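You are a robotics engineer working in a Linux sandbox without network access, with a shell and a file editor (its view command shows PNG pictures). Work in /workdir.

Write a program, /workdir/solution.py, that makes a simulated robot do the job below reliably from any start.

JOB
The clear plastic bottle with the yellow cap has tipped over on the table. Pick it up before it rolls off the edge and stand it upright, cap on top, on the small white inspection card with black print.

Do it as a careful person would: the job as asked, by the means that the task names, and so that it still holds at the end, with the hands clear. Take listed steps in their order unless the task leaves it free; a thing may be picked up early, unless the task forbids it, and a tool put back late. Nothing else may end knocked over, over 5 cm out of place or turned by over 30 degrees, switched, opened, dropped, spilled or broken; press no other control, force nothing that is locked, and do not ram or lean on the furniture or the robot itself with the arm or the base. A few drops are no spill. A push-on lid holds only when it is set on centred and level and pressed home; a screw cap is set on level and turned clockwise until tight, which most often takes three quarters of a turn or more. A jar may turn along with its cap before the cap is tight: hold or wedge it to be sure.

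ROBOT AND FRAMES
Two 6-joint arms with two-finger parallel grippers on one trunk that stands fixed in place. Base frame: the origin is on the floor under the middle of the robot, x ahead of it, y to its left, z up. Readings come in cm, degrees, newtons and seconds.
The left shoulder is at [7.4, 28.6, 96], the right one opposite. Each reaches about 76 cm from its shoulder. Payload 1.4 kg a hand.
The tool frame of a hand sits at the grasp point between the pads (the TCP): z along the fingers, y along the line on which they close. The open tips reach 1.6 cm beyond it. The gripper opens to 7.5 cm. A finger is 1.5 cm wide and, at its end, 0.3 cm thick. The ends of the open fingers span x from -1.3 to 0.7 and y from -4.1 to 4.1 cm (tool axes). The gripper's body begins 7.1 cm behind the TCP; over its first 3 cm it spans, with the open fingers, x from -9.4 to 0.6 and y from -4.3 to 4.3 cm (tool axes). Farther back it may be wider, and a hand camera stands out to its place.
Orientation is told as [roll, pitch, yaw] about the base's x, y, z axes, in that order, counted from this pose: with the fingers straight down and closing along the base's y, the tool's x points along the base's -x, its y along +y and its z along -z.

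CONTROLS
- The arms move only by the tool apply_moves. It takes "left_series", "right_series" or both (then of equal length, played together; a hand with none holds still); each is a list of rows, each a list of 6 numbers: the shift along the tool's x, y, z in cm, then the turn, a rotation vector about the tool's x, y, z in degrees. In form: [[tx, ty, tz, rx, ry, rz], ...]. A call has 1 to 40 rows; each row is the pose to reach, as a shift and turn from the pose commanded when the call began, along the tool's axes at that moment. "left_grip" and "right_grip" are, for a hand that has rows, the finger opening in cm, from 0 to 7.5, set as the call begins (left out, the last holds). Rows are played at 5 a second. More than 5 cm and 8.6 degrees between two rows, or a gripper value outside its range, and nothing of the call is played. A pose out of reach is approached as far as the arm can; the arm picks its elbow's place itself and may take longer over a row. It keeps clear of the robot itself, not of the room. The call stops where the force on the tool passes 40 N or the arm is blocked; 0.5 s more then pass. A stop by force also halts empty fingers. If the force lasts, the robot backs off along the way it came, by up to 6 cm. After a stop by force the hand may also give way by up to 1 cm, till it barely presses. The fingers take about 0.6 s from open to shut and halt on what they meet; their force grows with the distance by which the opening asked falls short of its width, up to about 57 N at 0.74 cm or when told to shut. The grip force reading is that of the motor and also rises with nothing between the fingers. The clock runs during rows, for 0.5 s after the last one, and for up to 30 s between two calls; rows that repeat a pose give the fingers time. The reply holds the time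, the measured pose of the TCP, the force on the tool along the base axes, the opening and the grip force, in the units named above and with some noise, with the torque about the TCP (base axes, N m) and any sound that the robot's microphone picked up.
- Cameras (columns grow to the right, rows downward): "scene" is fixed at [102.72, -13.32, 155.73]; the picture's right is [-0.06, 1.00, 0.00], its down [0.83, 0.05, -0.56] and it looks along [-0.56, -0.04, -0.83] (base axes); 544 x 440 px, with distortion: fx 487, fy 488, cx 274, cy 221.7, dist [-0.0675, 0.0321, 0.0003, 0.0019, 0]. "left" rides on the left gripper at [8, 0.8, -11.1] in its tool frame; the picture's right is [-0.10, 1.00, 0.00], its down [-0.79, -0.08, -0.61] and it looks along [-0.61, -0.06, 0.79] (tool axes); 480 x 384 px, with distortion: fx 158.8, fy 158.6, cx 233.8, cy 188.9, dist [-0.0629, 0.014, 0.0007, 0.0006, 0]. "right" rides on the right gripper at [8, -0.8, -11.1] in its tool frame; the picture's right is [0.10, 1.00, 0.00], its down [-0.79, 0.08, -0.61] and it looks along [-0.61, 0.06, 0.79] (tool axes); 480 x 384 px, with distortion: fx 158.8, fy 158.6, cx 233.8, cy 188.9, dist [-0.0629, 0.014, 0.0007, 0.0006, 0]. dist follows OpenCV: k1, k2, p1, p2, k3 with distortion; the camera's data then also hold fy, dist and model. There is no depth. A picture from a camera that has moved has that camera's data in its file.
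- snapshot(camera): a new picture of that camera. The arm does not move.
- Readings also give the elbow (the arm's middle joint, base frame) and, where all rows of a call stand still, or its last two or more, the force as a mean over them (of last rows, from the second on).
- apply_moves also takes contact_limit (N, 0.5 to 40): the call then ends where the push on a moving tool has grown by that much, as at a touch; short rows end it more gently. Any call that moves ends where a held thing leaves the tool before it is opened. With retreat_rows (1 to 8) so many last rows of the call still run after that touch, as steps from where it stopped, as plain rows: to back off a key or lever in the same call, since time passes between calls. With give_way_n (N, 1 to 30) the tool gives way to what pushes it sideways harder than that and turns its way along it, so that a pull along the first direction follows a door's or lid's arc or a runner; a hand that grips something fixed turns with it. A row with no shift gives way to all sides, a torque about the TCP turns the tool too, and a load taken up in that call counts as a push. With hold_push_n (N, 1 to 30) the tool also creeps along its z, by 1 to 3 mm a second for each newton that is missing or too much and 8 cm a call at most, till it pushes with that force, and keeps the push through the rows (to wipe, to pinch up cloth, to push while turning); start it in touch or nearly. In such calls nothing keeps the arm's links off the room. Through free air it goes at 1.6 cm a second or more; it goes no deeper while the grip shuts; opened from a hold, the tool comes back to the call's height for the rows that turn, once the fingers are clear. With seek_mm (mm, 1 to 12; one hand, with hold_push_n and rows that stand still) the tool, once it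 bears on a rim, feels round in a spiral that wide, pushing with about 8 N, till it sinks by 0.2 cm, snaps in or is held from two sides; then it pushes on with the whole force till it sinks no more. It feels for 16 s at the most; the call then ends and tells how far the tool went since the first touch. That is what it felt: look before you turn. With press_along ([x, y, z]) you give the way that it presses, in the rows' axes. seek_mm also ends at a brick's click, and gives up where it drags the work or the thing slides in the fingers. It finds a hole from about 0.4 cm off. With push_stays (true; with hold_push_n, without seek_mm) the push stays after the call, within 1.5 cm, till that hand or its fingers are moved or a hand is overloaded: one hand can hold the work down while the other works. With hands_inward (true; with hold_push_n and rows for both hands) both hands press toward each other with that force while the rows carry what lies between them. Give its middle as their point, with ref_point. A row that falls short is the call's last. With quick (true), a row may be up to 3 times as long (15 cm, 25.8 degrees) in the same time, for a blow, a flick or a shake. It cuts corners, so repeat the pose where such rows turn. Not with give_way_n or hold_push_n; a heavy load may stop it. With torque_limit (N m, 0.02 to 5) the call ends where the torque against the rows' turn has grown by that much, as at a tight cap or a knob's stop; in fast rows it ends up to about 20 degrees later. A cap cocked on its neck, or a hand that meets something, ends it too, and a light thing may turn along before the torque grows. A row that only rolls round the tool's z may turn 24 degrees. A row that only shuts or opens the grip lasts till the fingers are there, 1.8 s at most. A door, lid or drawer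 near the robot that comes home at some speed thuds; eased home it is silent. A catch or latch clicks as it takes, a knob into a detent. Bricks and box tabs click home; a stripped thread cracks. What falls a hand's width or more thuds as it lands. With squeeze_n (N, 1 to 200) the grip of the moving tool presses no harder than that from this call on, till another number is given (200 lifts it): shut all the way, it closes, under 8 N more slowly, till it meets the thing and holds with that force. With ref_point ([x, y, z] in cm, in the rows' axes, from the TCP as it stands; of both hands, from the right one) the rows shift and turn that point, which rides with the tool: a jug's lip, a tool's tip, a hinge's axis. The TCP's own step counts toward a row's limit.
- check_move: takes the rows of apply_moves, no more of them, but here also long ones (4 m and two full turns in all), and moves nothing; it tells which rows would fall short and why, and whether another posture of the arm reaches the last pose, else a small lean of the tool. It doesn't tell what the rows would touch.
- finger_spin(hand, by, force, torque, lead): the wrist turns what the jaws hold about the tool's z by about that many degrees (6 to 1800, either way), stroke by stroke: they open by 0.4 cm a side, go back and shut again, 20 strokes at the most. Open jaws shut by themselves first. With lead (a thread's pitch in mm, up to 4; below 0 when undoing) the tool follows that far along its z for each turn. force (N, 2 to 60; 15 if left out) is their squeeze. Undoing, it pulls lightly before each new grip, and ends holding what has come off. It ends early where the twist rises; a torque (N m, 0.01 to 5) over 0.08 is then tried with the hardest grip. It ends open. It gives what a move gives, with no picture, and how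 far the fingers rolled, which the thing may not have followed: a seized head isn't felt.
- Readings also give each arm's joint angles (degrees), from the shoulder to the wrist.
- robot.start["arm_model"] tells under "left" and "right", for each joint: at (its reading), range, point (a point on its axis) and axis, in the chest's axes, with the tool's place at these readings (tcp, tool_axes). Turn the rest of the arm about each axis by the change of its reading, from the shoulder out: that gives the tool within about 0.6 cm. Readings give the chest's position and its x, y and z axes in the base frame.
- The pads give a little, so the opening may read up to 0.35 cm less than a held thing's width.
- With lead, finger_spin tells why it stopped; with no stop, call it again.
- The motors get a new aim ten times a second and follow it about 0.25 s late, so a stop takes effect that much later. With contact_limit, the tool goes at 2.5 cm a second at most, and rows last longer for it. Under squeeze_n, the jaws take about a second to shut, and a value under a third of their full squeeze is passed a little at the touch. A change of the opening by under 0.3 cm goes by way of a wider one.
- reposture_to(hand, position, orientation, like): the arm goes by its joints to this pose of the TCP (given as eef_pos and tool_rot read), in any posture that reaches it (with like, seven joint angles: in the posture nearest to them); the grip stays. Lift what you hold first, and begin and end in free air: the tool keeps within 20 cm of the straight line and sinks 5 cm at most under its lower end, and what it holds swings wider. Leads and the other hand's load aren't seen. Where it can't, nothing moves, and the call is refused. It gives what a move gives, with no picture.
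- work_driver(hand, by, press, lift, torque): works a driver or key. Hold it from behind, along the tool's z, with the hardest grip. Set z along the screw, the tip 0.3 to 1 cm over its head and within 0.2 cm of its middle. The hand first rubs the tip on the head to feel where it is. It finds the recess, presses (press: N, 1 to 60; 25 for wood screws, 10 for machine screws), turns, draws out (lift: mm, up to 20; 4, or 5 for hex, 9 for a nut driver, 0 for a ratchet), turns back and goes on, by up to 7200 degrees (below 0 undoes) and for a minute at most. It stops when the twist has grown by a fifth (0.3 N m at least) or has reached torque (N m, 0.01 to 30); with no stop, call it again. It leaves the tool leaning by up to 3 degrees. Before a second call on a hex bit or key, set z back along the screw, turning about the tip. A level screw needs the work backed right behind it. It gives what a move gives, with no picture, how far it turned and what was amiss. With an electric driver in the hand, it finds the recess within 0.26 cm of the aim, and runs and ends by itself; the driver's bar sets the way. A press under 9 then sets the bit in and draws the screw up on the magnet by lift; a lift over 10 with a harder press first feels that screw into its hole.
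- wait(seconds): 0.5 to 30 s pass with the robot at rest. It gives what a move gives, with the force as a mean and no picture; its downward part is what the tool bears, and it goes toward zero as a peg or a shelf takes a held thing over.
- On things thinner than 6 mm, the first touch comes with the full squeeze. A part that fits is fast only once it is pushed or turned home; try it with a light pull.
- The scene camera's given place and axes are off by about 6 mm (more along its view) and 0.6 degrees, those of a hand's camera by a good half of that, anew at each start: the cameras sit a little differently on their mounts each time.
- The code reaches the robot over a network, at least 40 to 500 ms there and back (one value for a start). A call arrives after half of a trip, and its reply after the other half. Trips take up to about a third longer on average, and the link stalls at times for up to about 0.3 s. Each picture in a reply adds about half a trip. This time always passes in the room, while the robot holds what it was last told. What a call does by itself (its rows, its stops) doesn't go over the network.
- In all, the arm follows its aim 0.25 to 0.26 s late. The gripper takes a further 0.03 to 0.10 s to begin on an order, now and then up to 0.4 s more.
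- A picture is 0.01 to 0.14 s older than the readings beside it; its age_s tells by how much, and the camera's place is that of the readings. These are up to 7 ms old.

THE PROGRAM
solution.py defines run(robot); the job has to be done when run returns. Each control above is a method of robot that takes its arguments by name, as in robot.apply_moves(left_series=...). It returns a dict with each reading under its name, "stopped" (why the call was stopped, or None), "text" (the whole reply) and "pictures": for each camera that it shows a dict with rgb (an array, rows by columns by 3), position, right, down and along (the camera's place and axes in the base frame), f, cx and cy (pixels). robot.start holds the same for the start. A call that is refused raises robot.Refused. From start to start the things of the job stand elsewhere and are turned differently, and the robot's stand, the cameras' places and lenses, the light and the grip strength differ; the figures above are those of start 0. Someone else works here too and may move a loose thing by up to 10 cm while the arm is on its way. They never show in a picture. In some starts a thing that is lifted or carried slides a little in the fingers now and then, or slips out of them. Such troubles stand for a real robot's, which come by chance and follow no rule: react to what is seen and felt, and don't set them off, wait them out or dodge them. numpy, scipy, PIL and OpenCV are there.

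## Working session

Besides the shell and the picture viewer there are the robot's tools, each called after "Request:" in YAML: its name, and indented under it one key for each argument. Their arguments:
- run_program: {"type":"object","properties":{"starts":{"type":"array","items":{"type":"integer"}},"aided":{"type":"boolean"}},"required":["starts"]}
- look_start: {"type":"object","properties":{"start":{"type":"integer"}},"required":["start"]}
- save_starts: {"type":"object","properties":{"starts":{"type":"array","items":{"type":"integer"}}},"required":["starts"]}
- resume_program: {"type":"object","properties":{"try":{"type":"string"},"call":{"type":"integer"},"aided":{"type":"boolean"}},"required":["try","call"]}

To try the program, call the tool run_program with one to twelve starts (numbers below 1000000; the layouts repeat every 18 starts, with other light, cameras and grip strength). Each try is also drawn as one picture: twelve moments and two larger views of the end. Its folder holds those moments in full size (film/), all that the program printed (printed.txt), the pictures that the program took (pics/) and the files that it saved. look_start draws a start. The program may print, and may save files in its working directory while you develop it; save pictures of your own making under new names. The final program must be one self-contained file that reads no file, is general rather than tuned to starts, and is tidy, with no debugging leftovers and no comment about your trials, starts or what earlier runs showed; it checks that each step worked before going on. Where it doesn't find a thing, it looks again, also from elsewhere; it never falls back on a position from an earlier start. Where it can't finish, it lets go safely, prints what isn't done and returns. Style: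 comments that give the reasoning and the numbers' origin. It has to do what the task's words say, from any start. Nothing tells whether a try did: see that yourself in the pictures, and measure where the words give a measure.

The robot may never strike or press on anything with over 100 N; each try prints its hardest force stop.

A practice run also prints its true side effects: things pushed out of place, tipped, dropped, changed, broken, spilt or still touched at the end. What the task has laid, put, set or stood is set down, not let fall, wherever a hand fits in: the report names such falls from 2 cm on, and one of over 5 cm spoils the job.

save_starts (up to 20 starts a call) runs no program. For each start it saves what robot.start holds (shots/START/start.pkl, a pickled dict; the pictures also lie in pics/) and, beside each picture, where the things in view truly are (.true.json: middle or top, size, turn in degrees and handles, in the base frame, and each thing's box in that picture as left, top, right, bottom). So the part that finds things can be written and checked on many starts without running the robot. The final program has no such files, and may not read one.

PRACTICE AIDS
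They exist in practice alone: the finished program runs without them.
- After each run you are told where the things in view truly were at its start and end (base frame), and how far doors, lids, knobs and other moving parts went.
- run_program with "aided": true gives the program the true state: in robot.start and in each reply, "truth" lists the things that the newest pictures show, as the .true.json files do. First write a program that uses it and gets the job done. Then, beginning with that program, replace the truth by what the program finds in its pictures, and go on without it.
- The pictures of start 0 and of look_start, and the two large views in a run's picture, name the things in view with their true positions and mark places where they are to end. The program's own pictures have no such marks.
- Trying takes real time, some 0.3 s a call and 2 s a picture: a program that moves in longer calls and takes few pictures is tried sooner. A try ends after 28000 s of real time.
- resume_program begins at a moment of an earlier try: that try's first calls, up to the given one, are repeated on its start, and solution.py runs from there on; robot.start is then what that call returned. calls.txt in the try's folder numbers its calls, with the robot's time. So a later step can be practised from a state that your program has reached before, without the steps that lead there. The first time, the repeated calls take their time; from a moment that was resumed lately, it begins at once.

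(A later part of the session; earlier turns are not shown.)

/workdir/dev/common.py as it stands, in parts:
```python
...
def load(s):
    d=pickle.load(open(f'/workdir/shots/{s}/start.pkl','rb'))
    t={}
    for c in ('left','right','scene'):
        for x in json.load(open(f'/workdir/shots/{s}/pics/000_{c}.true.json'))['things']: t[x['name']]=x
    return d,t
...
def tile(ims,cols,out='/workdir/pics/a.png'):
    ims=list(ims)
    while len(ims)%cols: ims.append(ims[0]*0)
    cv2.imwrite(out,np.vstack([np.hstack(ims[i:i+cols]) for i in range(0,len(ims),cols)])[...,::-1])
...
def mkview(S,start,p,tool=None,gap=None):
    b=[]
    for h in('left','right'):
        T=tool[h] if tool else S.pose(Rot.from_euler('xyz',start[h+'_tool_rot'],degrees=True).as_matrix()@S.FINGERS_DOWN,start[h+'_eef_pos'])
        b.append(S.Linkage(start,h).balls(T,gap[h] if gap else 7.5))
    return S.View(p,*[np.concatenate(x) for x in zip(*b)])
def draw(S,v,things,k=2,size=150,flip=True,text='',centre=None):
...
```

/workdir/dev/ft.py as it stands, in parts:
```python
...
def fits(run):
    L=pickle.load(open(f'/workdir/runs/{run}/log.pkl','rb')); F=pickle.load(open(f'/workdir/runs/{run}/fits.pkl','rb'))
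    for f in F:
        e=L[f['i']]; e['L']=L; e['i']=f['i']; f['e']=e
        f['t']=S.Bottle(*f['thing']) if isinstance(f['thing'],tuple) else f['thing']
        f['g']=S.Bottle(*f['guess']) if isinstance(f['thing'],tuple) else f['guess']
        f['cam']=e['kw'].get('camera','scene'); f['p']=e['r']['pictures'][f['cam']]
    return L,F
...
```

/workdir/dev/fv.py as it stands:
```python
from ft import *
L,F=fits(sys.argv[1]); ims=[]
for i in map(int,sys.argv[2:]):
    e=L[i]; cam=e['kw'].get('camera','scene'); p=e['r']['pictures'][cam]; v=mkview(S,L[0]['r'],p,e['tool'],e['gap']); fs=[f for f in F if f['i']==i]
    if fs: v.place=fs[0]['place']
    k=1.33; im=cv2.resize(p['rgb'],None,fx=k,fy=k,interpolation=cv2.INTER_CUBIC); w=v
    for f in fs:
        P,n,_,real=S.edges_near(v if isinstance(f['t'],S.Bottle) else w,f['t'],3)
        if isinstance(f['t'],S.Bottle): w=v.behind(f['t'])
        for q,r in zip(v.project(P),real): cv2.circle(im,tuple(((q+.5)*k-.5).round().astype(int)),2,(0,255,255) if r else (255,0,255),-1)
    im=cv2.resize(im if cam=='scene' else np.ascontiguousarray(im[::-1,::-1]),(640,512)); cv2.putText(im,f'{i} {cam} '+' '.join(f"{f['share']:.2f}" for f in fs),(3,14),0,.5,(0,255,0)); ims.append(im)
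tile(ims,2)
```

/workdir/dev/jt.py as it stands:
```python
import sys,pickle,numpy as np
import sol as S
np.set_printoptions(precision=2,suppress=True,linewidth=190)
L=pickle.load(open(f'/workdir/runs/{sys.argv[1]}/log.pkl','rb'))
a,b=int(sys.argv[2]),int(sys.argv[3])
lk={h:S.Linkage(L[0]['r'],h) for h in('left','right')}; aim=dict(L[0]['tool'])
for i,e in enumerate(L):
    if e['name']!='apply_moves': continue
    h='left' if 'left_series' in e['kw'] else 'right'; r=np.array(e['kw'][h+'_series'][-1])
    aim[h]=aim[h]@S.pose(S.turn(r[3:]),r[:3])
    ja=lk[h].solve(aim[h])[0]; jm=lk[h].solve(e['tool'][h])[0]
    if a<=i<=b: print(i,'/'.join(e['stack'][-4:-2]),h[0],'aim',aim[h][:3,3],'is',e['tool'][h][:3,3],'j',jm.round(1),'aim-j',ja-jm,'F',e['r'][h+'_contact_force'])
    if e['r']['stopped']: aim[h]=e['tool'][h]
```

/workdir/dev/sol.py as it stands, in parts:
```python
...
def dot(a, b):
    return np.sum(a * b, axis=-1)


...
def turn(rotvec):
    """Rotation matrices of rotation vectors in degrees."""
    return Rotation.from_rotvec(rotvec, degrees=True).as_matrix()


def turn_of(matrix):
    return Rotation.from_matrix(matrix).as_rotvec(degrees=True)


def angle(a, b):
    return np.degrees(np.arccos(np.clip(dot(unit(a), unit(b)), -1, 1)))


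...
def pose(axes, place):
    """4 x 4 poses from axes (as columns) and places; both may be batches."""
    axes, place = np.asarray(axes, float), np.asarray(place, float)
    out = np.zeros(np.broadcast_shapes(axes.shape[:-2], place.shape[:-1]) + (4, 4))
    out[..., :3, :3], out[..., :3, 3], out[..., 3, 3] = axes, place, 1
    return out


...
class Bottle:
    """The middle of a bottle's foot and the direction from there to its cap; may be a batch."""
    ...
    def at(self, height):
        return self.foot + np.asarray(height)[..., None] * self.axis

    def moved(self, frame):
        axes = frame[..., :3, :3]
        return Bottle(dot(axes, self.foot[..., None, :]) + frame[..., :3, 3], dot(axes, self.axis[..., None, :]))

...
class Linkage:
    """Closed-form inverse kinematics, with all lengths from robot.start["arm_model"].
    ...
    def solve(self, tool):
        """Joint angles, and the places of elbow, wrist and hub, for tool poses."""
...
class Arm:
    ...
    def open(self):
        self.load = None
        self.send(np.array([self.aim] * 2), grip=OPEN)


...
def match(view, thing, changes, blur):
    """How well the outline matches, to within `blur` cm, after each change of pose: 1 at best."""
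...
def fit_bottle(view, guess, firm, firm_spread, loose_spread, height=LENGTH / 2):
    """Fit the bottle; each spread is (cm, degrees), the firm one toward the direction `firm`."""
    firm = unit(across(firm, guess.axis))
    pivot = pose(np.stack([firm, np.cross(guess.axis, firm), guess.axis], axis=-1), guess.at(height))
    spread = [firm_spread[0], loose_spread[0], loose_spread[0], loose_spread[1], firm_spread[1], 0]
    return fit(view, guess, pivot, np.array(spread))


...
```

```bash
cd /workdir/dev; python - <<'EOF'
import pickle,glob,re,collections
keys=collections.Counter()
for f in sorted(glob.glob('/workdir/runs/*/log.pkl')):
    L=pickle.load(open(f,'rb'))
    for i,e in enumerate(L):
        if e['name']!='apply_moves': continue
        keys.update(e['r'].keys())
        for l in e['r']['text'].split('\n'):
            if not re.match(r'(time_s|left_|right_|chest|\w+ joints allow)',l): print(f.split('/')[-2],i,'/'.join(e.get('stack',[])[-5:-2]),[len(v) for k,v in e['kw'].items() if 'series' in k],l[:330],'| stopped:',bool(e['r']['stopped']))
print(keys)
EOF
python jt.py 014_start4 23 40
```

```text
23 move/follow l aim [67.54  0.02 76.93] is [67.89  0.16 77.78] j [ 24.7  78.4  37.5  12.4  82.9 -10.5] aim-j [ 0.16  1.11 -1.    0.95 -0.2   0.21] F [-1.9, 0.4, 1.8]
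24 step/pick l aim [67.54  0.02 76.93] is [68.05  0.05 77.93] j [ 24.7  78.5  37.1  12.1  82.9 -10.5] aim-j [ 0.15  0.96 -0.69  1.3  -0.17  0.2 ] F [-1.8, 0.5, 1.6]
25 pick/follow l aim [68.87 -0.59 83.79] is [68.12 -0.   81.05] j [ 24.8  75.7  35.9  15.9  83.  -10.5] aim-j [ 0.12 -1.65 -0.71 -0.95 -0.25  0.14] F [5.4, -2.7, -3.8]
26 hand_over/follow l aim [70.14 -0.23 83.61] is [69.34  0.05 82.42] j [ 23.   76.4  33.9  14.1  76.2 -15.7] aim-j [-0.18  0.43 -1.7  -1.35 -0.64 -0.26] F [-0.4, -0.2, -0.9]
27 hand_over/follow l aim [70.1  -0.42 86.41] is [68.76 -0.   82.38] j [ 20.9  72.8  44.4   4.4  64.3 -23.3] aim-j [-0.17 -2.01 -1.12 -2.44 -0.53 -0.34] F [7.1, -2.3, -5.3]
28 hand_over/follow l aim [68.78 -0.61 87.79] is [68.08 -0.31 84.81] j [ 19.5  68.3  52.4  -3.3  54.8 -29.1] aim-j [-0.08 -1.96  0.14 -2.37 -0.56 -0.05] F [8.0, -3.8, -2.3]
29 travel/follow r aim [ 64.1 -12.1  87.9] is [ 64.   -12.37  88.19] j [  2.9  57.5  86.4 -37.8  45.2  73.1] aim-j [ 0.26  0.83 -0.59 -0.53  0.05  0.48] F [-7.4, -1.2, 3.0]
31 move/follow r aim [67.08 -8.32 87.34] is [67.07 -8.51 88.11] j [  6.9  63.6  72.5 -30.1  49.3  70.8] aim-j [ 0.24  0.84 -0.44  0.36  0.42 -0.37] F [-7.8, -0.5, 2.4]
33 move/follow r aim [70.44 -4.08 86.34] is [70.56 -4.39 87.22] j [ 10.6  75.5  50.1 -20.7  52.9  71.7] aim-j [ 0.38  0.7  -0.1   0.41  0.71  0.38] F [-10.7, -2.4, 3.0]
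34 step/hand_over r aim [70.44 -4.08 86.34] is [70.64 -4.33 87.25] j [ 10.7  75.4  50.2 -20.9  53.4  71.7] aim-j [ 0.26  0.77 -0.19  0.54  0.19  0.3 ] F [-0.3, -0.5, 0.7]
35 step/hand_over l aim [68.78 -0.61 87.79] is [68.2   0.16 84.59] j [ 19.3  68.2  52.5  -2.8  55.6 -28.8] aim-j [ 0.17 -1.88 -0.02 -2.84 -1.32 -0.33] F [-0.6, -0.4, -0.4]
36 clear_away/follow l aim [64.82  5.68 88.22] is [64.65  5.46 87.83] j [ 15.5  52.8  71.2  -0.5  53.8 -30.5] aim-j [-0.73 -1.23  5.55 -9.47 -2.36 -1.11] F [7.9, -2.4, -1.5]
37 travel/follow l aim [ 33.98  30.16 100.72] is [ 34.33  28.69 103.91] j [ 3.8  3.6 86.5 79.1 93.1  4.6] aim-j [ -3.93  -6.98  14.6  -12.97  -2.76  -4.31] F [0.1, -0.2, -2.1]
38 move/follow l aim [ 34.    30.02 100.28] is [ 34.54  27.93 106.43] j [ 5.5  7.8 75.9 87.6 94.2  7.1] aim-j [ -5.7  -11.17  26.2  -22.36  -4.53  -7.3 ] F [-5.0, 0.9, -4.0]
39 move/follow l aim [ 34.    30.02 100.28] is [ 34.55  27.93 106.43] j [ 5.5  7.8 75.9 87.6 94.2  7.1] aim-j [ -5.7  -11.19  26.23 -22.36  -4.53  -7.3 ] F [-3.2, 1.3, -2.7]
40 move/follow l aim [ 34.    30.02 100.28] is [ 34.55  27.89 106.44] j [ 5.5  7.8 75.8 87.6 94.1  7.1] aim-j [ -5.72 -11.2   26.26 -22.38  -4.43  -7.32] F [-2.4, 2.0, -3.4]Traceback (most recent call last):
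  File "<stdin>", line 6, in <module>
TypeError: tuple indices must be integers or slices, not str
```

```bash
cd /workdir/dev; cat > tx.py <<'EOF'
import pickle,glob,re,collections,sys
keys=collections.Counter()
for f in sorted(glob.glob(f'/workdir/runs/{sys.argv[1]}/log.pkl')):
    L=pickle.load(open(f,'rb'))
    for i,e in enumerate(L):
        if not isinstance(e,dict) or e['name']!='apply_moves': continue
        keys.update(e['r'].keys())
        for l in e['r']['text'].split('\n'):
            if not re.match(r'(time_s|left_|right_|chest|\w+ joints allow)',l): print(f.split('/')[-2],i,'/'.join(e.get('stack',[])[-5:-2]),[len(v) for k,v in e['kw'].items() if 'series' in k],l[:400],'| stopped:',bool(e['r']['stopped']))
print([k for k,n in keys.items() if n<max(keys.values())])
EOF
python tx.py '*' | cut -c1-480 | tail -60
```

```text
Traceback (most recent call last):
  File "/workdir/dev/tx.py", line 6, in <module>
    if not isinstance(e,dict) or e['name']!='apply_moves': continue
                                 ~^^^^^^^^
KeyError: 'name'
```

```bash
cd /workdir/dev; sed -i "s/e\['name'\]/e.get('name')/" tx.py; python tx.py '*' | cut -c1-420 | tail -60
```

```text
004_start7 12 travel [15] stopped in row 14 (left hand): the held thing left the tool; the commanded pose is now the measured one | stopped: True
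008_start22 9 step/hand_over/travel [16] stopped in row 2 (left hand): the held thing left the tool; the commanded pose is now the measured one | stopped: True
008_start22 24 step/hand_over/travel [17] stopped in row 7 (left hand): the held thing left the tool; the commanded pose is now the measured one | stopped: True
008_start27 8 step/hand_over/travel [15] stopped in row 1 (left hand): the held thing left the tool; the commanded pose is now the measured one | stopped: True
008_start27 21 step/hand_over/travel [16] stopped in row 11 (left hand): the held thing left the tool; the commanded pose is now the measured one | stopped: True
008_start27 34 step/hand_over/travel [13] stopped in row 11 (left hand): the held thing left the tool; the commanded pose is now the measured one | stopped: True
009_start27 8 step/hand_over/travel [15] stopped in row 10 (left hand): the held thing left the tool; the commanded pose is now the measured one | stopped: True
010_start28 8 step/hand_over/travel [16] stopped in row 11 (left hand): the held thing left the tool; the commanded pose is now the measured one | stopped: True
010_start28 21 step/hand_over/travel [13] stopped in row 7 (left hand): the held thing left the tool; the commanded pose is now the measured one | stopped: True
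010_start28 34 step/hand_over/travel [10] stopped in row 10 (left hand): the held thing left the tool; the commanded pose is now the measured one | stopped: True
010_start34 8 step/hand_over/travel [16] stopped in row 9 (left hand): the held thing left the tool; the commanded pose is now the measured one | stopped: True
011_start27 8 step/hand_over/travel [15] heard: thud | stopped: True
011_start27 8 step/hand_over/travel [15] stopped in row 13 (left hand): the held thing left the tool; the commanded pose is now the measured one | stopped: True
012_start51 8 work/step/hand_over [26] stopped in row 15 (left hand): the held thing left the tool; the commanded pose is now the measured one | stopped: True
013_start9 7 step/pick/follow [5] stopped in row 5 (left hand): the held thing left the tool; the commanded pose is now the measured one | stopped: True
014_start10 11 step/step/hand_over [3] heard: thud | stopped: False
014_start4 11 step/step/hand_over [3] heard: thud | stopped: False
014_start4 35 step/step/hand_over [2] left hand out of reach, approached as far as the arm can: row 1 (row 1: the arm can't take that pose from this posture; short by 0.0 cm and 5.0 degrees) | stopped: False
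014_start4 38 travel/move/follow [5] left hand out of reach, approached as far as the arm can: row 1 (row 1: joint 4 at its end (1 is at the shoulder); short by 0.7 cm and 1.0 degrees) | stopped: False
014_start4 39 travel/move/follow [15] left hand out of reach, approached as far as the arm can: row 1 (row 1: joint 4 at its end (1 is at the shoulder); short by 3.2 cm and 3.0 degrees) | stopped: False
014_start4 40 travel/move/follow [15] left hand out of reach, approached as far as the arm can: row 1 (row 1: joint 4 at its end (1 is at the shoulder); short by 3.2 cm and 3.0 degrees) | stopped: False
014_start4 41 park/travel/follow [6] left hand out of reach, approached as far as the arm can: row 1 (row 1: joint 4 at its end (1 is at the shoulder); short by 3.4 cm and 3.0 degrees) | stopped: False
014_start4 42 travel/move/follow [8] left hand out of reach, approached as far as the arm can: row 1 (row 1: joint 4 at its end (1 is at the shoulder); short by 2.9 cm and 3.0 degrees) | stopped: False
014_start4 43 travel/move/follow [15] left hand out of reach, approached as far as the arm can: row 1 (row 1: joint 4 at its end (1 is at the shoulder); short by 3.2 cm and 3.0 degrees) | stopped: False
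014_start4 44 travel/move/follow [15] left hand out of reach, approached as far as the arm can: row 1 (row 1: joint 4 at its end (1 is at the shoulder); short by 3.1 cm and 3.0 degrees) | stopped: False
014_start4 45 park/travel/follow [6] left hand out of reach, approached as far as the arm can: row 1 (row 1: joint 4 at its end (1 is at the shoulder); short by 3.5 cm and 3.0 degrees) | stopped: False
014_start4 46 travel/move/follow [8] left hand out of reach, approached as far as the arm can: row 1 (row 1: joint 4 at its end (1 is at the shoulder); short by 2.9 cm and 3.0 degrees) | stopped: False
014_start4 47 travel/move/follow [15] left hand out of reach, approached as far as the arm can: row 1 (row 1: joint 4 at its end (1 is at the shoulder); short by 3.3 cm and 3.0 degrees) | stopped: False
014_start4 48 travel/move/follow [15] left hand out of reach, approached as far as the arm can: row 1 (row 1: joint 4 at its end (1 is at the shoulder); short by 3.3 cm and 3.0 degrees) | stopped: False
014_start4 49 park/travel/follow [6] left hand out of reach, approached as far as the arm can: row 1 (row 1: joint 4 at its end (1 is at the shoulder); short by 3.6 cm and 3.0 degrees) | stopped: False
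014_start4 50 travel/move/follow [9] left hand out of reach, approached as far as the arm can: row 1 (row 1: joint 4 at its end (1 is at the shoulder); short by 2.9 cm and 3.0 degrees) | stopped: False
014_start4 51 travel/move/follow [16] left hand out of reach, approached as far as the arm can: row 1 (row 1: joint 4 at its end (1 is at the shoulder); short by 3.3 cm and 3.0 degrees) | stopped: False
014_start4 52 travel/move/follow [16] left hand out of reach, approached as far as the arm can: row 1 (row 1: joint 4 at its end (1 is at the shoulder); short by 3.3 cm and 3.0 degrees) | stopped: False
014_start4 53 park/travel/follow [6] left hand out of reach, approached as far as the arm can: row 1 (row 1: joint 4 at its end (1 is at the shoulder); short by 3.6 cm and 3.0 degrees) | stopped: False
014_start4 54 travel/move/follow [9] left hand out of reach, approached as far as the arm can: row 1 (row 1: joint 4 at its end (1 is at the shoulder); short by 3.1 cm and 3.0 degrees) | stopped: False
014_start4 55 travel/move/follow [16] left hand out of reach, approached as far as the arm can: row 1 (row 1: joint 4 at its end (1 is at the shoulder); short by 3.2 cm and 3.0 degrees) | stopped: False
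014_start4 56 travel/move/follow [16] left hand out of reach, approached as far as the arm can: row 1 (row 1: joint 4 at its end (1 is at the shoulder); short by 3.4 cm and 3.0 degrees) | stopped: False
014_start4 57 park/travel/follow [6] left hand out of reach, approached as far as the arm can: row 1 (row 1: joint 4 at its end (1 is at the shoulder); short by 3.8 cm and 3.0 degrees) | stopped: False
014_start4 58 travel/move/follow [9] left hand out of reach, approached as far as the arm can: row 1 (row 1: joint 4 at its end (1 is at the shoulder); short by 3.1 cm and 3.0 degrees) | stopped: False
014_start4 59 travel/move/follow [16] left hand out of reach, approached as far as the arm can: row 1 (row 1: joint 4 at its end (1 is at the shoulder); short by 3.4 cm and 3.0 degrees) | stopped: False
014_start4 60 travel/move/follow [16] left hand out of reach, approached as far as the arm can: row 1 (row 1: joint 4 at its end (1 is at the shoulder); short by 3.4 cm and 3.0 degrees) | stopped: False
014_start4 61 park/travel/follow [6] left hand out of reach, approached as far as the arm can: row 1 (row 1: joint 4 at its end (1 is at the shoulder); short by 3.7 cm and 3.0 degrees) | stopped: False
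014_start4 62 travel/move/follow [9] left hand out of reach, approached as far as the arm can: row 1 (row 1: joint 4 at its end (1 is at the shoulder); short by 3.2 cm and 3.0 degrees) | stopped: False
014_start4 63 travel/move/follow [17] left hand out of reach, approached as far as the arm can: row 1 (row 1: joint 4 at its end (1 is at the shoulder); short by 3.4 cm and 3.0 degrees) | stopped: False
014_start4 64 travel/move/follow [17] left hand out of reach, approached as far as the arm can: row 1 (row 1: joint 4 at its end (1 is at the shoulder); short by 3.6 cm and 3.0 degrees) | stopped: False
014_start4 65 park/travel/follow [6] left hand out of reach, approached as far as the arm can: row 1 (row 1: joint 4 at its end (1 is at the shoulder); short by 3.7 cm and 3.0 degrees) | stopped: False
014_start4 66 travel/move/follow [9] left hand out of reach, approached as far as the arm can: row 1 (row 1: joint 4 at its end (1 is at the shoulder); short by 3.4 cm and 3.0 degrees) | stopped: False
014_start4 67 travel/move/follow [17] left hand out of reach, approached as far as the arm can: row 1 (row 1: joint 4 at its end (1 is at the shoulder); short by 3.5 cm and 3.0 degrees) | stopped: False
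014_start4 68 travel/move/follow [17] left hand out of reach, approached as far as the arm can: row 1 (row 1: joint 4 at its end (1 is at the shoulder); short by 3.6 cm and 3.0 degrees) | stopped: False
014_start6 12 step/step/hand_over [3] heard: thud | stopped: False
014_start7 9 step/hand_over/follow [6] heard: thud | stopped: True
014_start7 9 step/hand_over/follow [6] stopped in row 6 (left hand): the held thing left the tool; the commanded pose is now the measured one | stopped: True
014_start8 11 step/step/hand_over [3] heard: thud | stopped: False
["left joints allow a turn about the tool's z of", 'left_mean force', 'right_mean force', "right joints allow a turn about the tool's z of", 'stopped in row 14 (left hand)', 'stopped in row 2 (left hand)', 'stopped in row 7 (left hand)', 'stopped in row 1 (left hand)', 'stopped in row 11 (left hand)', 'stopped in row 10 (left hand)', 'stopped in row 9 (left hand)', 'heard', 'stopped in row 13 (left hand)', 'stopped i
```

```bash
cd /workdir/dev; cat > lag.py <<'EOF'
import sys,pickle,glob,numpy as np
import sol as S
np.set_printoptions(precision=2,suppress=True,linewidth=190)
R=[]
for f in sorted(glob.glob(f'/workdir/runs/{sys.argv[1]}/log.pkl')):
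    L=pickle.load(open(f,'rb')); run=f.split('/')[-2]
    lk={h:S.Linkage(L[0]['r'],h) for h in('left','right')}; aim=dict(L[0]['tool'])
    for i,e in enumerate(L):
        if e['name']!='apply_moves': continue
        h='left' if 'left_series' in e['kw'] else 'right'; r=np.array(e['kw'][h+'_series'][-1])
        aim[h]=aim[h]@S.pose(S.turn(r[3:]),r[:3]); T=e['tool'][h]
        R.append((np.linalg.norm(S.turn_of(aim[h][:3,:3]@T[:3,:3].T)),np.linalg.norm((aim[h]-T)[:3,3]),run,i,'/'.join(e['stack'][-4:-1]),lk[h].solve(aim[h])[0]-lk[h].solve(T)[0]))
        if e['r']['stopped']: aim[h]=T
        if 'out of reach' in e['r']['text']: break
for r in sorted(R,key=lambda r:-r[0])[:15]: print('%.1f deg %.1f cm'%r[:2],*r[2:])
print('opens')
for r in sorted([r for r in R if r[4].endswith('open')],key=lambda r:-r[0])[:15]: print('%.1f deg %.1f cm'%r[:2],*r[2:])
print('parks')
for r in sorted([r for r in R if 'park' in r[4]],key=lambda r:-r[0])[:6]: print('%.1f deg %.1f cm'%r[:2],*r[2:])
EOF
python lag.py '01*'
```

```text
37.7 deg 11.6 cm 010_start34 8 hand_over/travel/follow [  5.52  10.31 -15.46  -0.81 -21.36 -22.18]
33.8 deg 2.8 cm 012_start51 8 step/hand_over/follow [ -5.12  -1.21  -1.11   3.35 -30.22 -24.67]
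33.1 deg 5.7 cm 010_start28 21 hand_over/travel/follow [  0.17   5.29  -2.96 -10.66 -22.71 -19.81]
28.4 deg 5.8 cm 010_start28 8 hand_over/travel/follow [  1.04   6.32  -8.98  -0.38 -19.55 -18.01]
16.4 deg 5.5 cm 011_start27 8 hand_over/travel/follow [  2.78   4.41  -8.96   6.83 -10.36  -9.97]
7.2 deg 0.6 cm 010_start28 34 hand_over/travel/follow [-0.61  0.58  1.43 -4.73 -5.44 -3.41]
6.1 deg 4.6 cm 014_start15 33 touch_down/follow/follow [-0.21  2.15  1.32  2.6   1.96 -2.08]
5.7 deg 4.3 cm 014_start4 27 hand_over/follow/follow [-0.17 -2.01 -1.12 -2.44 -0.53 -0.34]
5.5 deg 4.0 cm 014_start8 26 hand_over/follow/follow [ 0.18 -2.55  0.28 -2.96 -0.69 -0.52]
5.2 deg 3.8 cm 014_start15 32 touch_down/follow/follow [-0.07  1.68  1.09  2.47  1.62 -1.53]
5.2 deg 3.8 cm 013_start2 8 put_down/follow/follow [ 0.32 -2.02 -0.59 -2.38  0.69  0.43]
5.2 deg 3.3 cm 014_start4 35 step/hand_over/open [ 0.17 -1.88 -0.02 -2.84 -1.32 -0.33]
5.1 deg 4.0 cm 013_start13 14 hand_over/follow/follow [ 0.18 -2.36 -0.4  -2.36 -0.28  0.07]
5.0 deg 4.0 cm 013_start13 19 hand_over/follow/follow [-0.   -1.96 -1.08 -2.1  -0.55  0.33]
4.9 deg 3.4 cm 013_start8 8 hand_over/follow/follow [ 0.15 -1.77 -0.41 -2.41 -0.52 -0.5 ]
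opens
5.2 deg 3.3 cm 014_start4 35 step/hand_over/open [ 0.17 -1.88 -0.02 -2.84 -1.32 -0.33]
3.8 deg 2.9 cm 012_start27 15 step/hand_over/open [ 0.21 -1.58 -0.49 -1.46 -0.65 -0.26]
3.7 deg 2.7 cm 014_start0 19 step/hand_over/open [-0.1  -1.62 -0.7  -1.11 -0.59 -0.27]
3.6 deg 3.3 cm 013_start13 26 step/hand_over/open [ 0.06 -1.87 -0.98 -0.81 -0.84  0.22]
3.4 deg 2.7 cm 013_start8 15 step/hand_over/open [ 0.15 -1.47 -0.75 -0.86 -0.38 -0.51]
3.0 deg 2.6 cm 013_start2 34 step/hand_over/open [ 0.08 -1.87  0.18 -1.3  -0.31 -0.03]
3.0 deg 2.5 cm 014_start2 19 step/hand_over/open [-0.02 -1.51 -0.74 -0.61 -0.58 -0.11]
3.0 deg 1.4 cm 012_start55 15 step/hand_over/open [ 0.22  0.42 -1.46 -1.46 -1.07 -0.33]
2.9 deg 1.3 cm 012_start53 15 step/hand_over/open [ 0.2   0.34 -1.23 -1.5  -0.61 -0.64]
2.9 deg 1.5 cm 014_start1 19 step/hand_over/open [ 0.27  0.48 -1.64 -1.35 -0.71 -0.39]
2.9 deg 1.2 cm 011_start22 16 step/hand_over/open [ 0.06  0.16 -0.97 -1.31 -1.57 -0.32]
2.9 deg 2.6 cm 014_start7 31 step/hand_over/open [-0.14 -1.55 -0.58 -0.62 -0.53 -0.15]
2.9 deg 2.2 cm 014_start6 36 step/hand_over/open [-0.04 -1.64  0.11 -1.44 -0.7   0.31]
2.8 deg 2.4 cm 014_start10 34 step/hand_over/open [ 0.12 -1.69 -0.27 -0.94 -0.6   0.27]
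2.8 deg 1.3 cm 010_start24 15 step/hand_over/open [-0.22  0.05 -0.61 -2.21 -0.69 -0.04]
parks
1.3 deg 0.4 cm 012_start51 33 park/travel/follow [-0.28 -1.27  0.72 -0.58  0.06  0.35]
1.2 deg 0.6 cm 011_start37 28 park/travel/follow [-0.25  0.59  0.4   0.08  0.35  0.11]
1.1 deg 0.4 cm 012_start27 29 park/travel/follow [ 0.19  0.88 -0.25  0.46  0.38  0.18]
1.1 deg 0.4 cm 010_start30 28 park/travel/follow [-0.06  0.65  0.06  0.36 -0.15 -0.17]
1.1 deg 0.4 cm 011_start40 17 park/travel/follow [-0.02 -0.88  0.24  0.    0.52  0.68]
1.1 deg 0.3 cm 011_start22 1 park/travel/follow [-0.44 -0.51  0.17 -0.63 -0.61 -0.23]
```

```bash
cd /workdir/dev; python tl.py 014_start15 20 40; python ft.py 014_start15 24 30; python tl.py 014_start3 24 36; python tl.py 014_start1 22 38;  python tl.py 014_start8 38 52; python ft.py 014_start8 38 52; python fv.py 014_start15 27 28
```

```text
20 step/step/hand_over/clear_away l 33.5 5 [64.8  4.4 89.6] gap 7.54 ([70.3, -5.6, 87.0], -145.0, 73) [-0.6 -0.5 11.6]   
21 step/step/hand_over/clear_away/park/travel l 37.3 16 [ 34.   30.  100.3] gap 7.54 ([70.2, -5.6, 87.0], -145.0, 73) [-31.4 -35.6  22.3]   
22 step/step/stand r 39.2 6 [71.4 -7.9 85.4] gap 5.6 ([69.8, -8.8, 86.4], -142.0, 58) [ 0.2  0.8 -1.9]   
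23 step/step/stand r 41.0 6 [ 70.4 -12.3  86.7] gap 5.6 ([69.0, -13.0, 88.0], -139.0, 41) [-0.3  0.7 -1.8]   
24 step/step/stand r 42.3 3 [ 70.3 -12.3  86.7] gap 6.61 ([68.0, -11.9, 85.0], -137.0, 27) [ 2.8 -0.2 -1. ]   
25 step/step/stand r 43.7 3 [ 70.5 -12.4  87.1] gap 3.91 ([67.2, -11.3, 84.8], -131.0, 34) [ 4.   0.1 -1.1]  card->[68.7, -12.9, 76.1]  
26 step/step/stand r 45.6 6 [ 69.1 -15.8  87.8] gap 3.89 ([66.3, -15.3, 85.2], -131.0, 21) [ 3.7  0.  -1.1]   
27 step/step/put_down/look snapshot ['right']  
28 step/step/put_down/touch_down/touch_down r 48.1 6 [ 69.3 -14.9  87.9] gap 3.85 ([66.5, -15.0, 85.2], -128.0, 17) [ 3.6 -0.1 -1.4]  card->[69.2, -13.2, 76.2]  
29 step/step/put_down/touch_down/touch_down r 49.7 5 [ 69.4 -14.   88.1] gap 3.85 ([66.6, -14.4, 85.3], -126.0, 13) [ 3.6 -0.1 -1.5]   
30 step/step/put_down/touch_down/touch_down r 51.4 5 [ 69.4 -13.1  88.1] gap 3.8 ([66.5, -13.6, 85.2], -124.0, 9) [ 3.7  0.2 -1.7]   
31 step/step/put_down/touch_down/touch_down r 53.1 5 [ 69.3 -12.2  88. ] gap 3.83 ([66.5, -13.0, 85.2], -122.0, 5) [ 3.7  0.3 -1.8]   
32 step/step/put_down/touch_down/touch_down r 54.7 5 [ 69.4 -11.8  88. ] gap 3.82 ([66.7, -13.0, 85.1], -122.0, 3) [ 3.6  0.1 -1.9]  card->[69.8, -13.9, 76.1]  
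33 step/step/put_down/touch_down/touch_down r 56.4 5 [ 69.3 -10.8  88. ] gap 3.75 ([66.7, -12.4, 85.2], -121.0, 6) [ 3.6  0.1 -2.1]   
34 step/step/put_down/touch_down/touch_down r 58.0 5 [ 68.5 -11.4  88.1] gap 3.75 ([65.8, -12.9, 85.2], -121.0, 9) [ 3.8  0.2 -2. ]  card->[68.5, -14.8, 76.1]  
35 step/step/put_down/touch_down/touch_down r 59.5 4 [ 67.9 -12.2  88. ] gap 3.75 ([65.0, -13.9, 85.3], -122.0, 13) [ 3.9  0.  -2. ]  card->[66.7, -16.3, 76.1]  
36 step/step/put_down/let_go/open r 60.7 2 [ 67.9 -12.2  88. ] gap 7.46 ([64.4, -15.1, 85.2], -122.0, 5) [ 4.4 -0.6 -2.9]   
37 step/step/put_down/let_go/look snapshot ['right']  
38 step/step/put_down/let_go r 64.1 12 [ 58.5 -17.8  93.1] gap 7.46 ([63.7, -15.4, 85.0], -122.0, 0) [ 5.  -0.6  8.5]   
39 step/step/put_down/park/travel r 67.2 12 [ 34.  -30.  100.5] gap 7.46 ([63.7, -15.4, 85.0], -122.0, 0) [-24.5  14.6  22.8]   
40 step/step/survey/survey/overviews/look snapshot ['scene']  
27 right see_load/fit_bottle 0.2 [ 67.16 -11.99  79.76] [ 0.23 -0.42  0.88] from [ 67.61 -12.34  80.74] mount [0.2 0.2 0.6]
27 right see_load/fit_bottle 0.33 [ 65.51 -12.64  79.99] [ 0.51 -0.3   0.81] from [ 67.61 -12.34  80.74] mount [0.2 0.2 0.6]
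27 right see_load/fit_bottle 0.35 [ 66.86 -13.21  81.82] [ 0.56 -0.25  0.79] from [ 67.61 -12.34  80.74] mount [0.2 0.2 0.6]
27 right see_load/fit_bottle 0.47 [ 65.56 -12.67  78.56] [ 0.27 -0.37  0.89] from [ 67.12 -11.    78.1 ] mount [0.2 0.2 0.6]
27 right see_load/fit_bottle 0.37 [69.99 -8.9  77.43] [ 0.   -0.52  0.85] from [66.64 -9.66 75.46] mount [0.2 0.2 0.6]
24 step/step/stand r 46.0 5 [ 62.  -18.1  87.7] gap 5.56 ([61.9, -18.5, 87.9], -142.0, 15) [-0.2 -0.3 -0.3]   
25 step/step/stand r 47.9 5 [ 60.8 -22.8  87.3] gap 5.56 ([60.5, -23.0, 87.6], -145.0, 2) [-0.2 -0.1 -0.4]   
26 step/step/stand r 49.4 3 [ 61.2 -23.   88.2] gap 6.59 ([60.1, -23.0, 84.8], -145.0, 0) [3.6 0.3 0.4]  card->[58.0, -13.1, 76.1]  
27 step/step/stand r 51.1 3 [ 61.2 -23.   88.3] gap 4.72 ([60.2, -23.2, 84.8], -145.0, 1) [3.6 0.  0.4]   
28 step/step/stand r 52.2 2 [ 61.2 -22.8  88.1] gap 4.72 ([60.2, -23.1, 84.8], -145.0, 1) [ 3.5 -0.   0.4]   
29 step/step/put_down/look snapshot ['right']  
30 step/step/put_down/touch_down/touch_down r 54.4 3 [ 62.  -22.6  88.1] gap 4.72 ([60.9, -23.1, 84.9], -145.0, 2) [ 3.4 -0.2  0.3]   
31 step/step/put_down/touch_down/touch_down r 56.0 4 [ 62.2 -22.8  88.1] gap 4.72 ([61.2, -23.1, 84.8], -145.0, 1) [ 3.5 -0.   0.4]   
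32 step/step/put_down/touch_down/touch_down r 57.1 2 [ 61.9 -22.7  88.2] gap 4.71 ([60.8, -23.1, 84.9], -145.0, 3) [ 3.5 -0.1  0.4]   
33 step/step/put_down/let_go/open r 58.5 2 [ 61.8 -22.7  88.3] gap 7.51 ([60.3, -23.0, 84.8], -145.0, 0) [3.8 0.1 0.1]   
34 step/step/put_down/let_go/look snapshot ['right']  
35 step/step/put_down/let_go r 62.3 12 [ 51.4 -25.2  93.7] gap 7.51 ([60.3, -23.0, 84.8], -145.0, 0) [ 4.1 -0.2 12.1]   
36 step/step/put_down/park/travel r 65.1 10 [ 34.2 -30.1  99.8] gap 7.51 ([60.3, -23.0, 84.8], -145.0, 0) [-21.5   7.   21.1]   
22 step/step/stand r 43.9 5 [66.3 -1.5 88.2] gap 5.61 ([66.7, -2.6, 88.0], -138.0, 55) [-0.7 -0.8 -0.5]   
23 step/step/stand r 45.5 4 [66.3 -2.7 88.2] gap 5.61 ([66.6, -3.8, 88.3], -133.0, 43) [-0.7 -0.7 -0.6]   
24 step/step/stand r 47.2 4 [66.2 -3.9 88.3] gap 5.61 ([66.5, -5.0, 88.6], -131.0, 32) [-0.7 -0.8 -0.6]   
25 step/step/stand r 48.8 3 [66.3 -3.8 88.6] gap 6.59 ([65.7, -3.6, 85.2], -129.0, 15) [ 3.  -1.5  0.7]   
26 step/step/stand r 50.5 3 [66.3 -3.8 88.6] gap 4.62 ([65.3, -3.3, 85.1], -122.0, 24) [ 3.4 -1.2  0.6]   
27 step/step/stand r 52.4 5 [66.2 -4.9 89. ] gap 4.62 ([65.4, -4.9, 85.3], -121.0, 13) [ 3.5 -1.1  0.7]   
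28 step/step/put_down/look snapshot ['right']  
29 step/step/put_down/touch_down/touch_down r 55.4 6 [65.4 -4.8 88.8] gap 4.62 ([64.9, -4.9, 85.1], -120.0, 9) [ 3.6 -1.1  0.6]  card->[67.4, 0.8, 76.8]  
30 step/step/put_down/touch_down/touch_down r 57.4 6 [64.7 -4.3 88.9] gap 4.62 ([64.5, -4.5, 85.1], -118.0, 8) [ 3.6 -1.   0.6]  card->[67.7, 1.1, 76.9]  
31 step/step/put_down/touch_down/touch_down r 59.2 5 [63.9 -4.1 88.8] gap 4.62 ([64.1, -4.3, 85.0], -116.0, 10) [ 3.6 -1.   0.6]   
32 step/step/put_down/touch_down/touch_down r 61.1 5 [63.2 -3.8 88.7] gap 4.62 ([63.7, -4.1, 85.0], -115.0, 14) [ 3.5 -1.   0.6]   
33 step/step/put_down/touch_down/touch_down r 62.9 5 [62.4 -3.5 88.7] gap 4.62 ([63.2, -3.8, 85.0], -113.0, 19) [ 3.6 -0.9  0.6]  card->[68.3, 1.7, 76.9]  
34 step/step/put_down/touch_down/touch_down r 64.8 5 [61.7 -3.4 88.5] gap 4.62 ([62.8, -3.6, 84.9], -111.0, 23) [ 3.6 -0.8  0.6]  card->[68.6, 1.8, 76.9]  
35 step/step/put_down/touch_down/touch_down r 66.2 3 [61.4 -3.4 88.6] gap 4.62 ([62.3, -3.7, 84.9], -111.0, 21) [ 3.7 -0.8  0.6]  card->[68.6, 1.9, 76.4]  
36 step/step/put_down/let_go/open r 67.6 2 [61.3 -3.4 88.5] gap 7.49 ([64.3, -3.5, 85.0], -116.0, 8) [ 3.5 -1.9  2.4]  card->[68.6, 1.9, 76.8]  
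37 step/step/put_down/let_go/look snapshot ['right']  
38 step/step/put_down/let_go r 72.0 14 [ 52.5 -11.3  89.2] gap 7.49 ([65.0, -3.7, 84.9], -116.0, 5) [ 3.8 -1.6 14.6]  card->[68.6, 1.9, 76.5]  
38 step/step/stand r 68.3 6 [ 66.5 -14.6  86.8] gap 5.54 ([66.7, -15.8, 86.1], -134.0, 48) [-0.3 -1.4 -0.1]   
39 step/step/stand r 70.1 6 [ 65.6 -16.1  88. ] gap 5.54 ([65.7, -17.1, 87.1], -132.0, 31) [ 0.2 -1.3  0.2]   
40 step/step/stand r 72.0 6 [ 64.6 -17.6  88.1] gap 5.54 ([64.7, -18.4, 87.1], -131.0, 14) [ 0.7 -1.   0.4]   
41 step/step/stand r 73.8 6 [ 63.7 -18.8  87.5] gap 5.54 ([63.9, -19.4, 86.5], -132.0, 2) [ 0.9 -0.7  0.6]   
42 step/step/stand/aim_at_card/look snapshot ['right']  
43 step/step/stand/find_card_again/look snapshot ['right']  
44 step/step/stand r 76.3 4 [ 63.4 -16.7  88.1] gap 5.54 ([63.7, -17.3, 87.2], -130.0, 2) [ 0.8 -0.7  0.6]   
45 step/step/stand/aim_at_card/look snapshot ['right']  
46 step/step/stand/move r 78.6 5 [ 63.6 -20.4  87.8] gap 5.54 ([63.8, -20.8, 86.7], -130.0, 1) [ 1.  -0.4  0.6]   
47 step/step/stand/move r 80.1 4 [ 63.9 -23.5  87.7] gap 5.54 ([64.1, -23.8, 86.7], -130.0, 3) [ 0.9 -0.3  0.5]   
48 step/step/stand/aim_at_card/look snapshot ['right']  
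49 step/step/stand/touch_down/touch_down r 82.5 6 [ 64.1 -23.8  86.1] gap 5.54 ([64.3, -24.0, 85.1], -130.0, 4) [ 0.8 -0.2  0.5]   
50 step/step/stand/touch_down/touch_down r 83.9 3 [ 64.6 -23.7  86.2] gap 5.54 ([64.8, -24.0, 85.2], -130.0, 5) [ 0.9 -0.3  0.5]  card->[64.4, -24.5, 76.1]  
51 step/step/stand/touch_down/touch_down r 84.9 2 [ 64.3 -23.7  86.2] gap 5.54 ([64.5, -24.1, 85.1], -130.0, 4) [ 0.9 -0.4  0.6]   
52 step/step/stand/let_go/open r 86.2 2 [ 64.2 -23.7  86.1] gap 7.48 ([65.0, -24.9, 85.1], -137.0, 1) [ 0.7 -1.3  1. ]   
42 right see_load/fit_bottle 0.84 [ 63.74 -18.75  79.24] [-0.02 -0.    1.  ] from [ 63.51 -18.77  79.55] mount [-0.1 -0.4  0. ]
42 right see_load/fit_bottle 0.91 [ 63.69 -18.78  79.22] [0.   0.01 1.  ] from [ 63.51 -18.77  79.55] mount [-0.1 -0.4  0. ]
42 right see_load/fit_bottle 0.76 [ 63.16 -18.81  82.52] [0.28 0.04 0.96] from [ 63.51 -18.77  79.55] mount [-0.1 -0.4  0. ]
42 right see_load/fit_bottle 0.86 [ 63.78 -18.74  79.22] [-0.02 -0.    1.  ] from [ 63.52 -18.78  76.55] mount [-0.1 -0.4  0. ]
42 right see_load/fit_bottle 0.88 [ 63.76 -18.75  79.22] [-0.02  0.    1.  ] from [ 63.52 -18.78  73.55] mount [-0.1 -0.4  0. ]
42 right stand/aim_at_card 0.74 [ 66.65 -23.35  77.4 ] [-0.01  0.05  1.  ] from [ 64.08 -25.74  76.2 ] mount [-0.1 -0.4  0. ]
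43 right locate_card/find_card 0.59 [ 71.41 -23.6   76.65] [0.09 0.04 0.99] from [ 71.  -25.   76.2] mount [-0.1 -0.4  0. ]
43 right locate_card/find_card 0.6 [ 70.35 -23.25  77.02] [0.1  0.04 0.99] from [ 70.  -24.   76.2] mount [-0.1 -0.4  0. ]
43 right locate_card/find_card 0.62 [ 72.3  -23.77  76.4 ] [0.1  0.03 0.99] from [ 72.  -25.   76.2] mount [-0.1 -0.4  0. ]
43 right locate_card/find_card 0.6 [ 72.17 -23.56  76.55] [0.11 0.04 0.99] from [ 72.  -24.   76.2] mount [-0.1 -0.4  0. ]
43 right locate_card/find_card 1.0 [ 63.96 -23.59  77.83] [-0.07 -0.02  1.  ] from [ 63.  -25.   76.2] mount [-0.1 -0.4  0. ]
43 right locate_card/find_card 1.0 [ 64.17 -23.61  77.71] [-0.08 -0.    1.  ] from [ 64.08 -25.74  76.2 ] mount [-0.1 -0.4  0. ]
45 right see_load/fit_bottle 0.85 [ 63.46 -16.66  79.74] [0.01 0.01 1.  ] from [ 63.48 -16.63  79.81] mount [-0.1 -0.4 -0. ]
45 right see_load/fit_bottle 0.85 [ 63.45 -16.66  79.74] [0.01 0.01 1.  ] from [ 63.48 -16.63  79.81] mount [-0.1 -0.4 -0. ]
45 right see_load/fit_bottle 0.85 [ 63.45 -16.66  79.74] [0.01 0.01 1.  ] from [ 63.48 -16.63  79.81] mount [-0.1 -0.4 -0. ]
45 right see_load/fit_bottle 0.88 [ 63.49 -16.66  79.74] [-0.  0.  1.] from [ 63.49 -16.63  76.81] mount [-0.1 -0.4 -0. ]
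45 right see_load/fit_bottle 0.88 [ 63.48 -16.66  79.74] [0.   0.01 1.  ] from [ 63.5  -16.64  73.81] mount [-0.1 -0.4 -0. ]
45 right stand/aim_at_card 1.0 [ 64.58 -23.44  77.51] [-0.06  0.    1.  ] from [ 64.17 -23.61  76.2 ] mount [-0.1 -0.4 -0. ]
48 right see_load/fit_bottle 0.89 [ 64.46 -23.43  79.42] [-0.06 -0.    1.  ] from [ 64.5  -23.39  79.34] mount [-0.1 -0.4  0. ]
48 right see_load/fit_bottle 0.89 [ 64.47 -23.42  79.42] [-0.06 -0.01  1.  ] from [ 64.5  -23.39  79.34] mount [-0.1 -0.4  0. ]
48 right see_load/fit_bottle 0.89 [ 64.47 -23.42  79.42] [-0.06 -0.01  1.  ] from [ 64.5  -23.39  79.34] mount [-0.1 -0.4  0. ]
48 right see_load/fit_bottle 0.89 [ 64.5  -23.42  79.41] [-0.06 -0.01  1.  ] from [ 64.66 -23.38  76.35] mount [-0.1 -0.4  0. ]
48 right see_load/fit_bottle 0.89 [ 64.49 -23.42  79.41] [-0.06 -0.    1.  ] from [ 64.83 -23.37  73.35] mount [-0.1 -0.4  0. ]
48 right stand/aim_at_card 1.0 [ 64.77 -23.74  77.88] [-0.07  0.    1.  ] from [ 64.58 -23.44  77.51] mount [-0.1 -0.4  0. ]Traceback (most recent call last):
  File "/workdir/dev/fv.py", line 4, in <module>
    e=L[i]; cam=e['kw'].get('camera','scene'); p=e['r']['pictures'][cam]; v=mkview(S,L[0]['r'],p,e['tool'],e['gap']); fs=[f for f in F if f['i']==i]
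                                                 ~~~~~~~~~~~~~~~~~~^^^^^
KeyError: 'scene'
```

```bash
cd /workdir/dev; sed -n 60,80p common.py; cat > t1.py <<'EOF'
from ft import *
import types,glob
ims=[]
for run in [f.split('/')[-2] for f in sorted(glob.glob('/workdir/runs/014*/fits.pkl'))]:
    L,F=fits(run); seen=set()
    for f in F:
        if 'put_down' not in f['stack'] or f['i'] in seen: continue
        seen.add(f['i']); e=f['e']; v=mkview(S,L[0]['r'],f['p'],e['tool'],e['gap']); v.place=f['place']; T=e['tool']['right']; b=f['g']; gap=e['gap']['right']
        h0=-S.dot(b.foot-T[:3,3],b.axis); h=0.7+np.interp((gap+.3)/2,[S.NECK_RADIUS,S.RADIUS],[S.NECK,S.SHOULDER]); b=S.Bottle(b.at(h0-h),b.axis)
        R=[S.fit_bottle(v,b,T[:3,1],(0.6,9),ls,h) for ls in((.8,5),(1.5,12),(2.5,22))]
        r,s=max(R,key=lambda x:x[1]); t=L[f['i']-1]['truth']['cleaner bottle']; ld=r.moved(np.linalg.inv(T))
        print(run,gap,np.array([x[1] for x in R]),r.at(8.9),round(S.angle(r.axis,S.UP)),t['centre'],t['tilt'],'h',round(h,1),round(-S.dot(ld.foot,ld.axis),1),'y-tilt',round(np.degrees(ld.axis[1])))
        ims.append(draw(S,v,[r],k=1,size=160,text=f"{run} {s:.2f}"))
tile(ims,4)
EOF
python t1.py
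```

```text
            if sg<0 and L[j]['name']!='snapshot': break
            j+=sg
    if c is None: return None,False
    m=np.array(c['centre']); ti=np.radians(c['tilt'])
    u=S.unit(cap['centre']-m) if cap else S.heading(c['yaw']+90.)*np.sin(ti)+S.UP*np.cos(ti)
    return S.Bottle(m-8.8*u,u),bool(cap)
def true_card(S,e):
    for j in list(range(e['i'],-1,-1)):
        t=e['L'][j]['truth'].get('inspection card')
        if t: return S.pose(S.turn(S.UP*t['yaw']),np.array(t['centre'])+[0,0,.1])
014_start0 4.75 [0.76 0.51 0.53] [ 67.55 -17.29  85.75] 7 [67.5, -17.4, 85.0] 7 h 11.9 12.1 y-tilt 7
014_start0 7.5 [0.83 0.85 0.81] [ 67.01 -16.16  86.14] 1 [67.0, -16.4, 84.8] 1 h 10.4 11.7 y-tilt 0
014_start1 4.62 [0.61 0.53 0.84] [64.93 -4.37 85.7 ] 16 [65.4, -4.9, 85.3] 13 h 12.1 12.3 y-tilt 7
014_start1 7.49 [0.75 0.75 0.76] [64.11 -2.95 87.1 ] 1 [64.3, -3.5, 85.0] 8 h 10.4 10.4 y-tilt 0
014_start12 4.3 [0.62 0.7  0.34] [ 68.99 -11.16  84.76] 35 [68.8, -11.5, 84.6] 33 h 12.8 12.3 y-tilt 4
014_start12 7.47 [0.87 0.87 0.54] [67.29 -6.8  84.98] 2 [67.4, -7.2, 84.8] 1 h 10.4 12.0 y-tilt -2
014_start15 3.89 [0.76 0.49 0.46] [ 66.87 -14.85  83.83] 24 [66.3, -15.3, 85.2] 21 h 13.6 13.2 y-tilt 5
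014_start15 7.46 [0.32 0.35 0.3 ] [ 67.77 -14.06  87.3 ] 3 [64.4, -15.1, 85.2] 5 h 10.4 9.7 y-tilt 3
014_start2 4.82 [0.8  0.8  0.76] [ 68.75 -10.91  85.55] 5 [68.5, -11.1, 85.0] 8 h 11.7 11.4 y-tilt 7
014_start2 7.51 [0.86 0.86 0.47] [68.89 -9.48 85.51] 3 [68.7, -9.8, 84.8] 0 h 10.4 11.4 y-tilt 3
014_start3 4.72 [0.85 0.83 0.83] [ 60.09 -23.03  85.41] 2 [60.2, -23.1, 84.8] 1 h 11.9 11.6 y-tilt -1
014_start3 7.51 [0.89 0.85 0.85] [ 60.29 -22.86  85.58] 2 [60.3, -23.0, 84.8] 0 h 10.4 11.5 y-tilt 0
014_start7 4.41 [0.72 0.7  0.44] [66.32 -9.91 84.4 ] 0 [66.1, -10.3, 84.9] 2 h 12.5 13.1 y-tilt 6
014_start7 7.5 [0.61 0.43 0.9 ] [66.83 -9.64 85.08] 1 [66.7, -10.1, 84.8] 1 h 10.4 12.2 y-tilt 1
```

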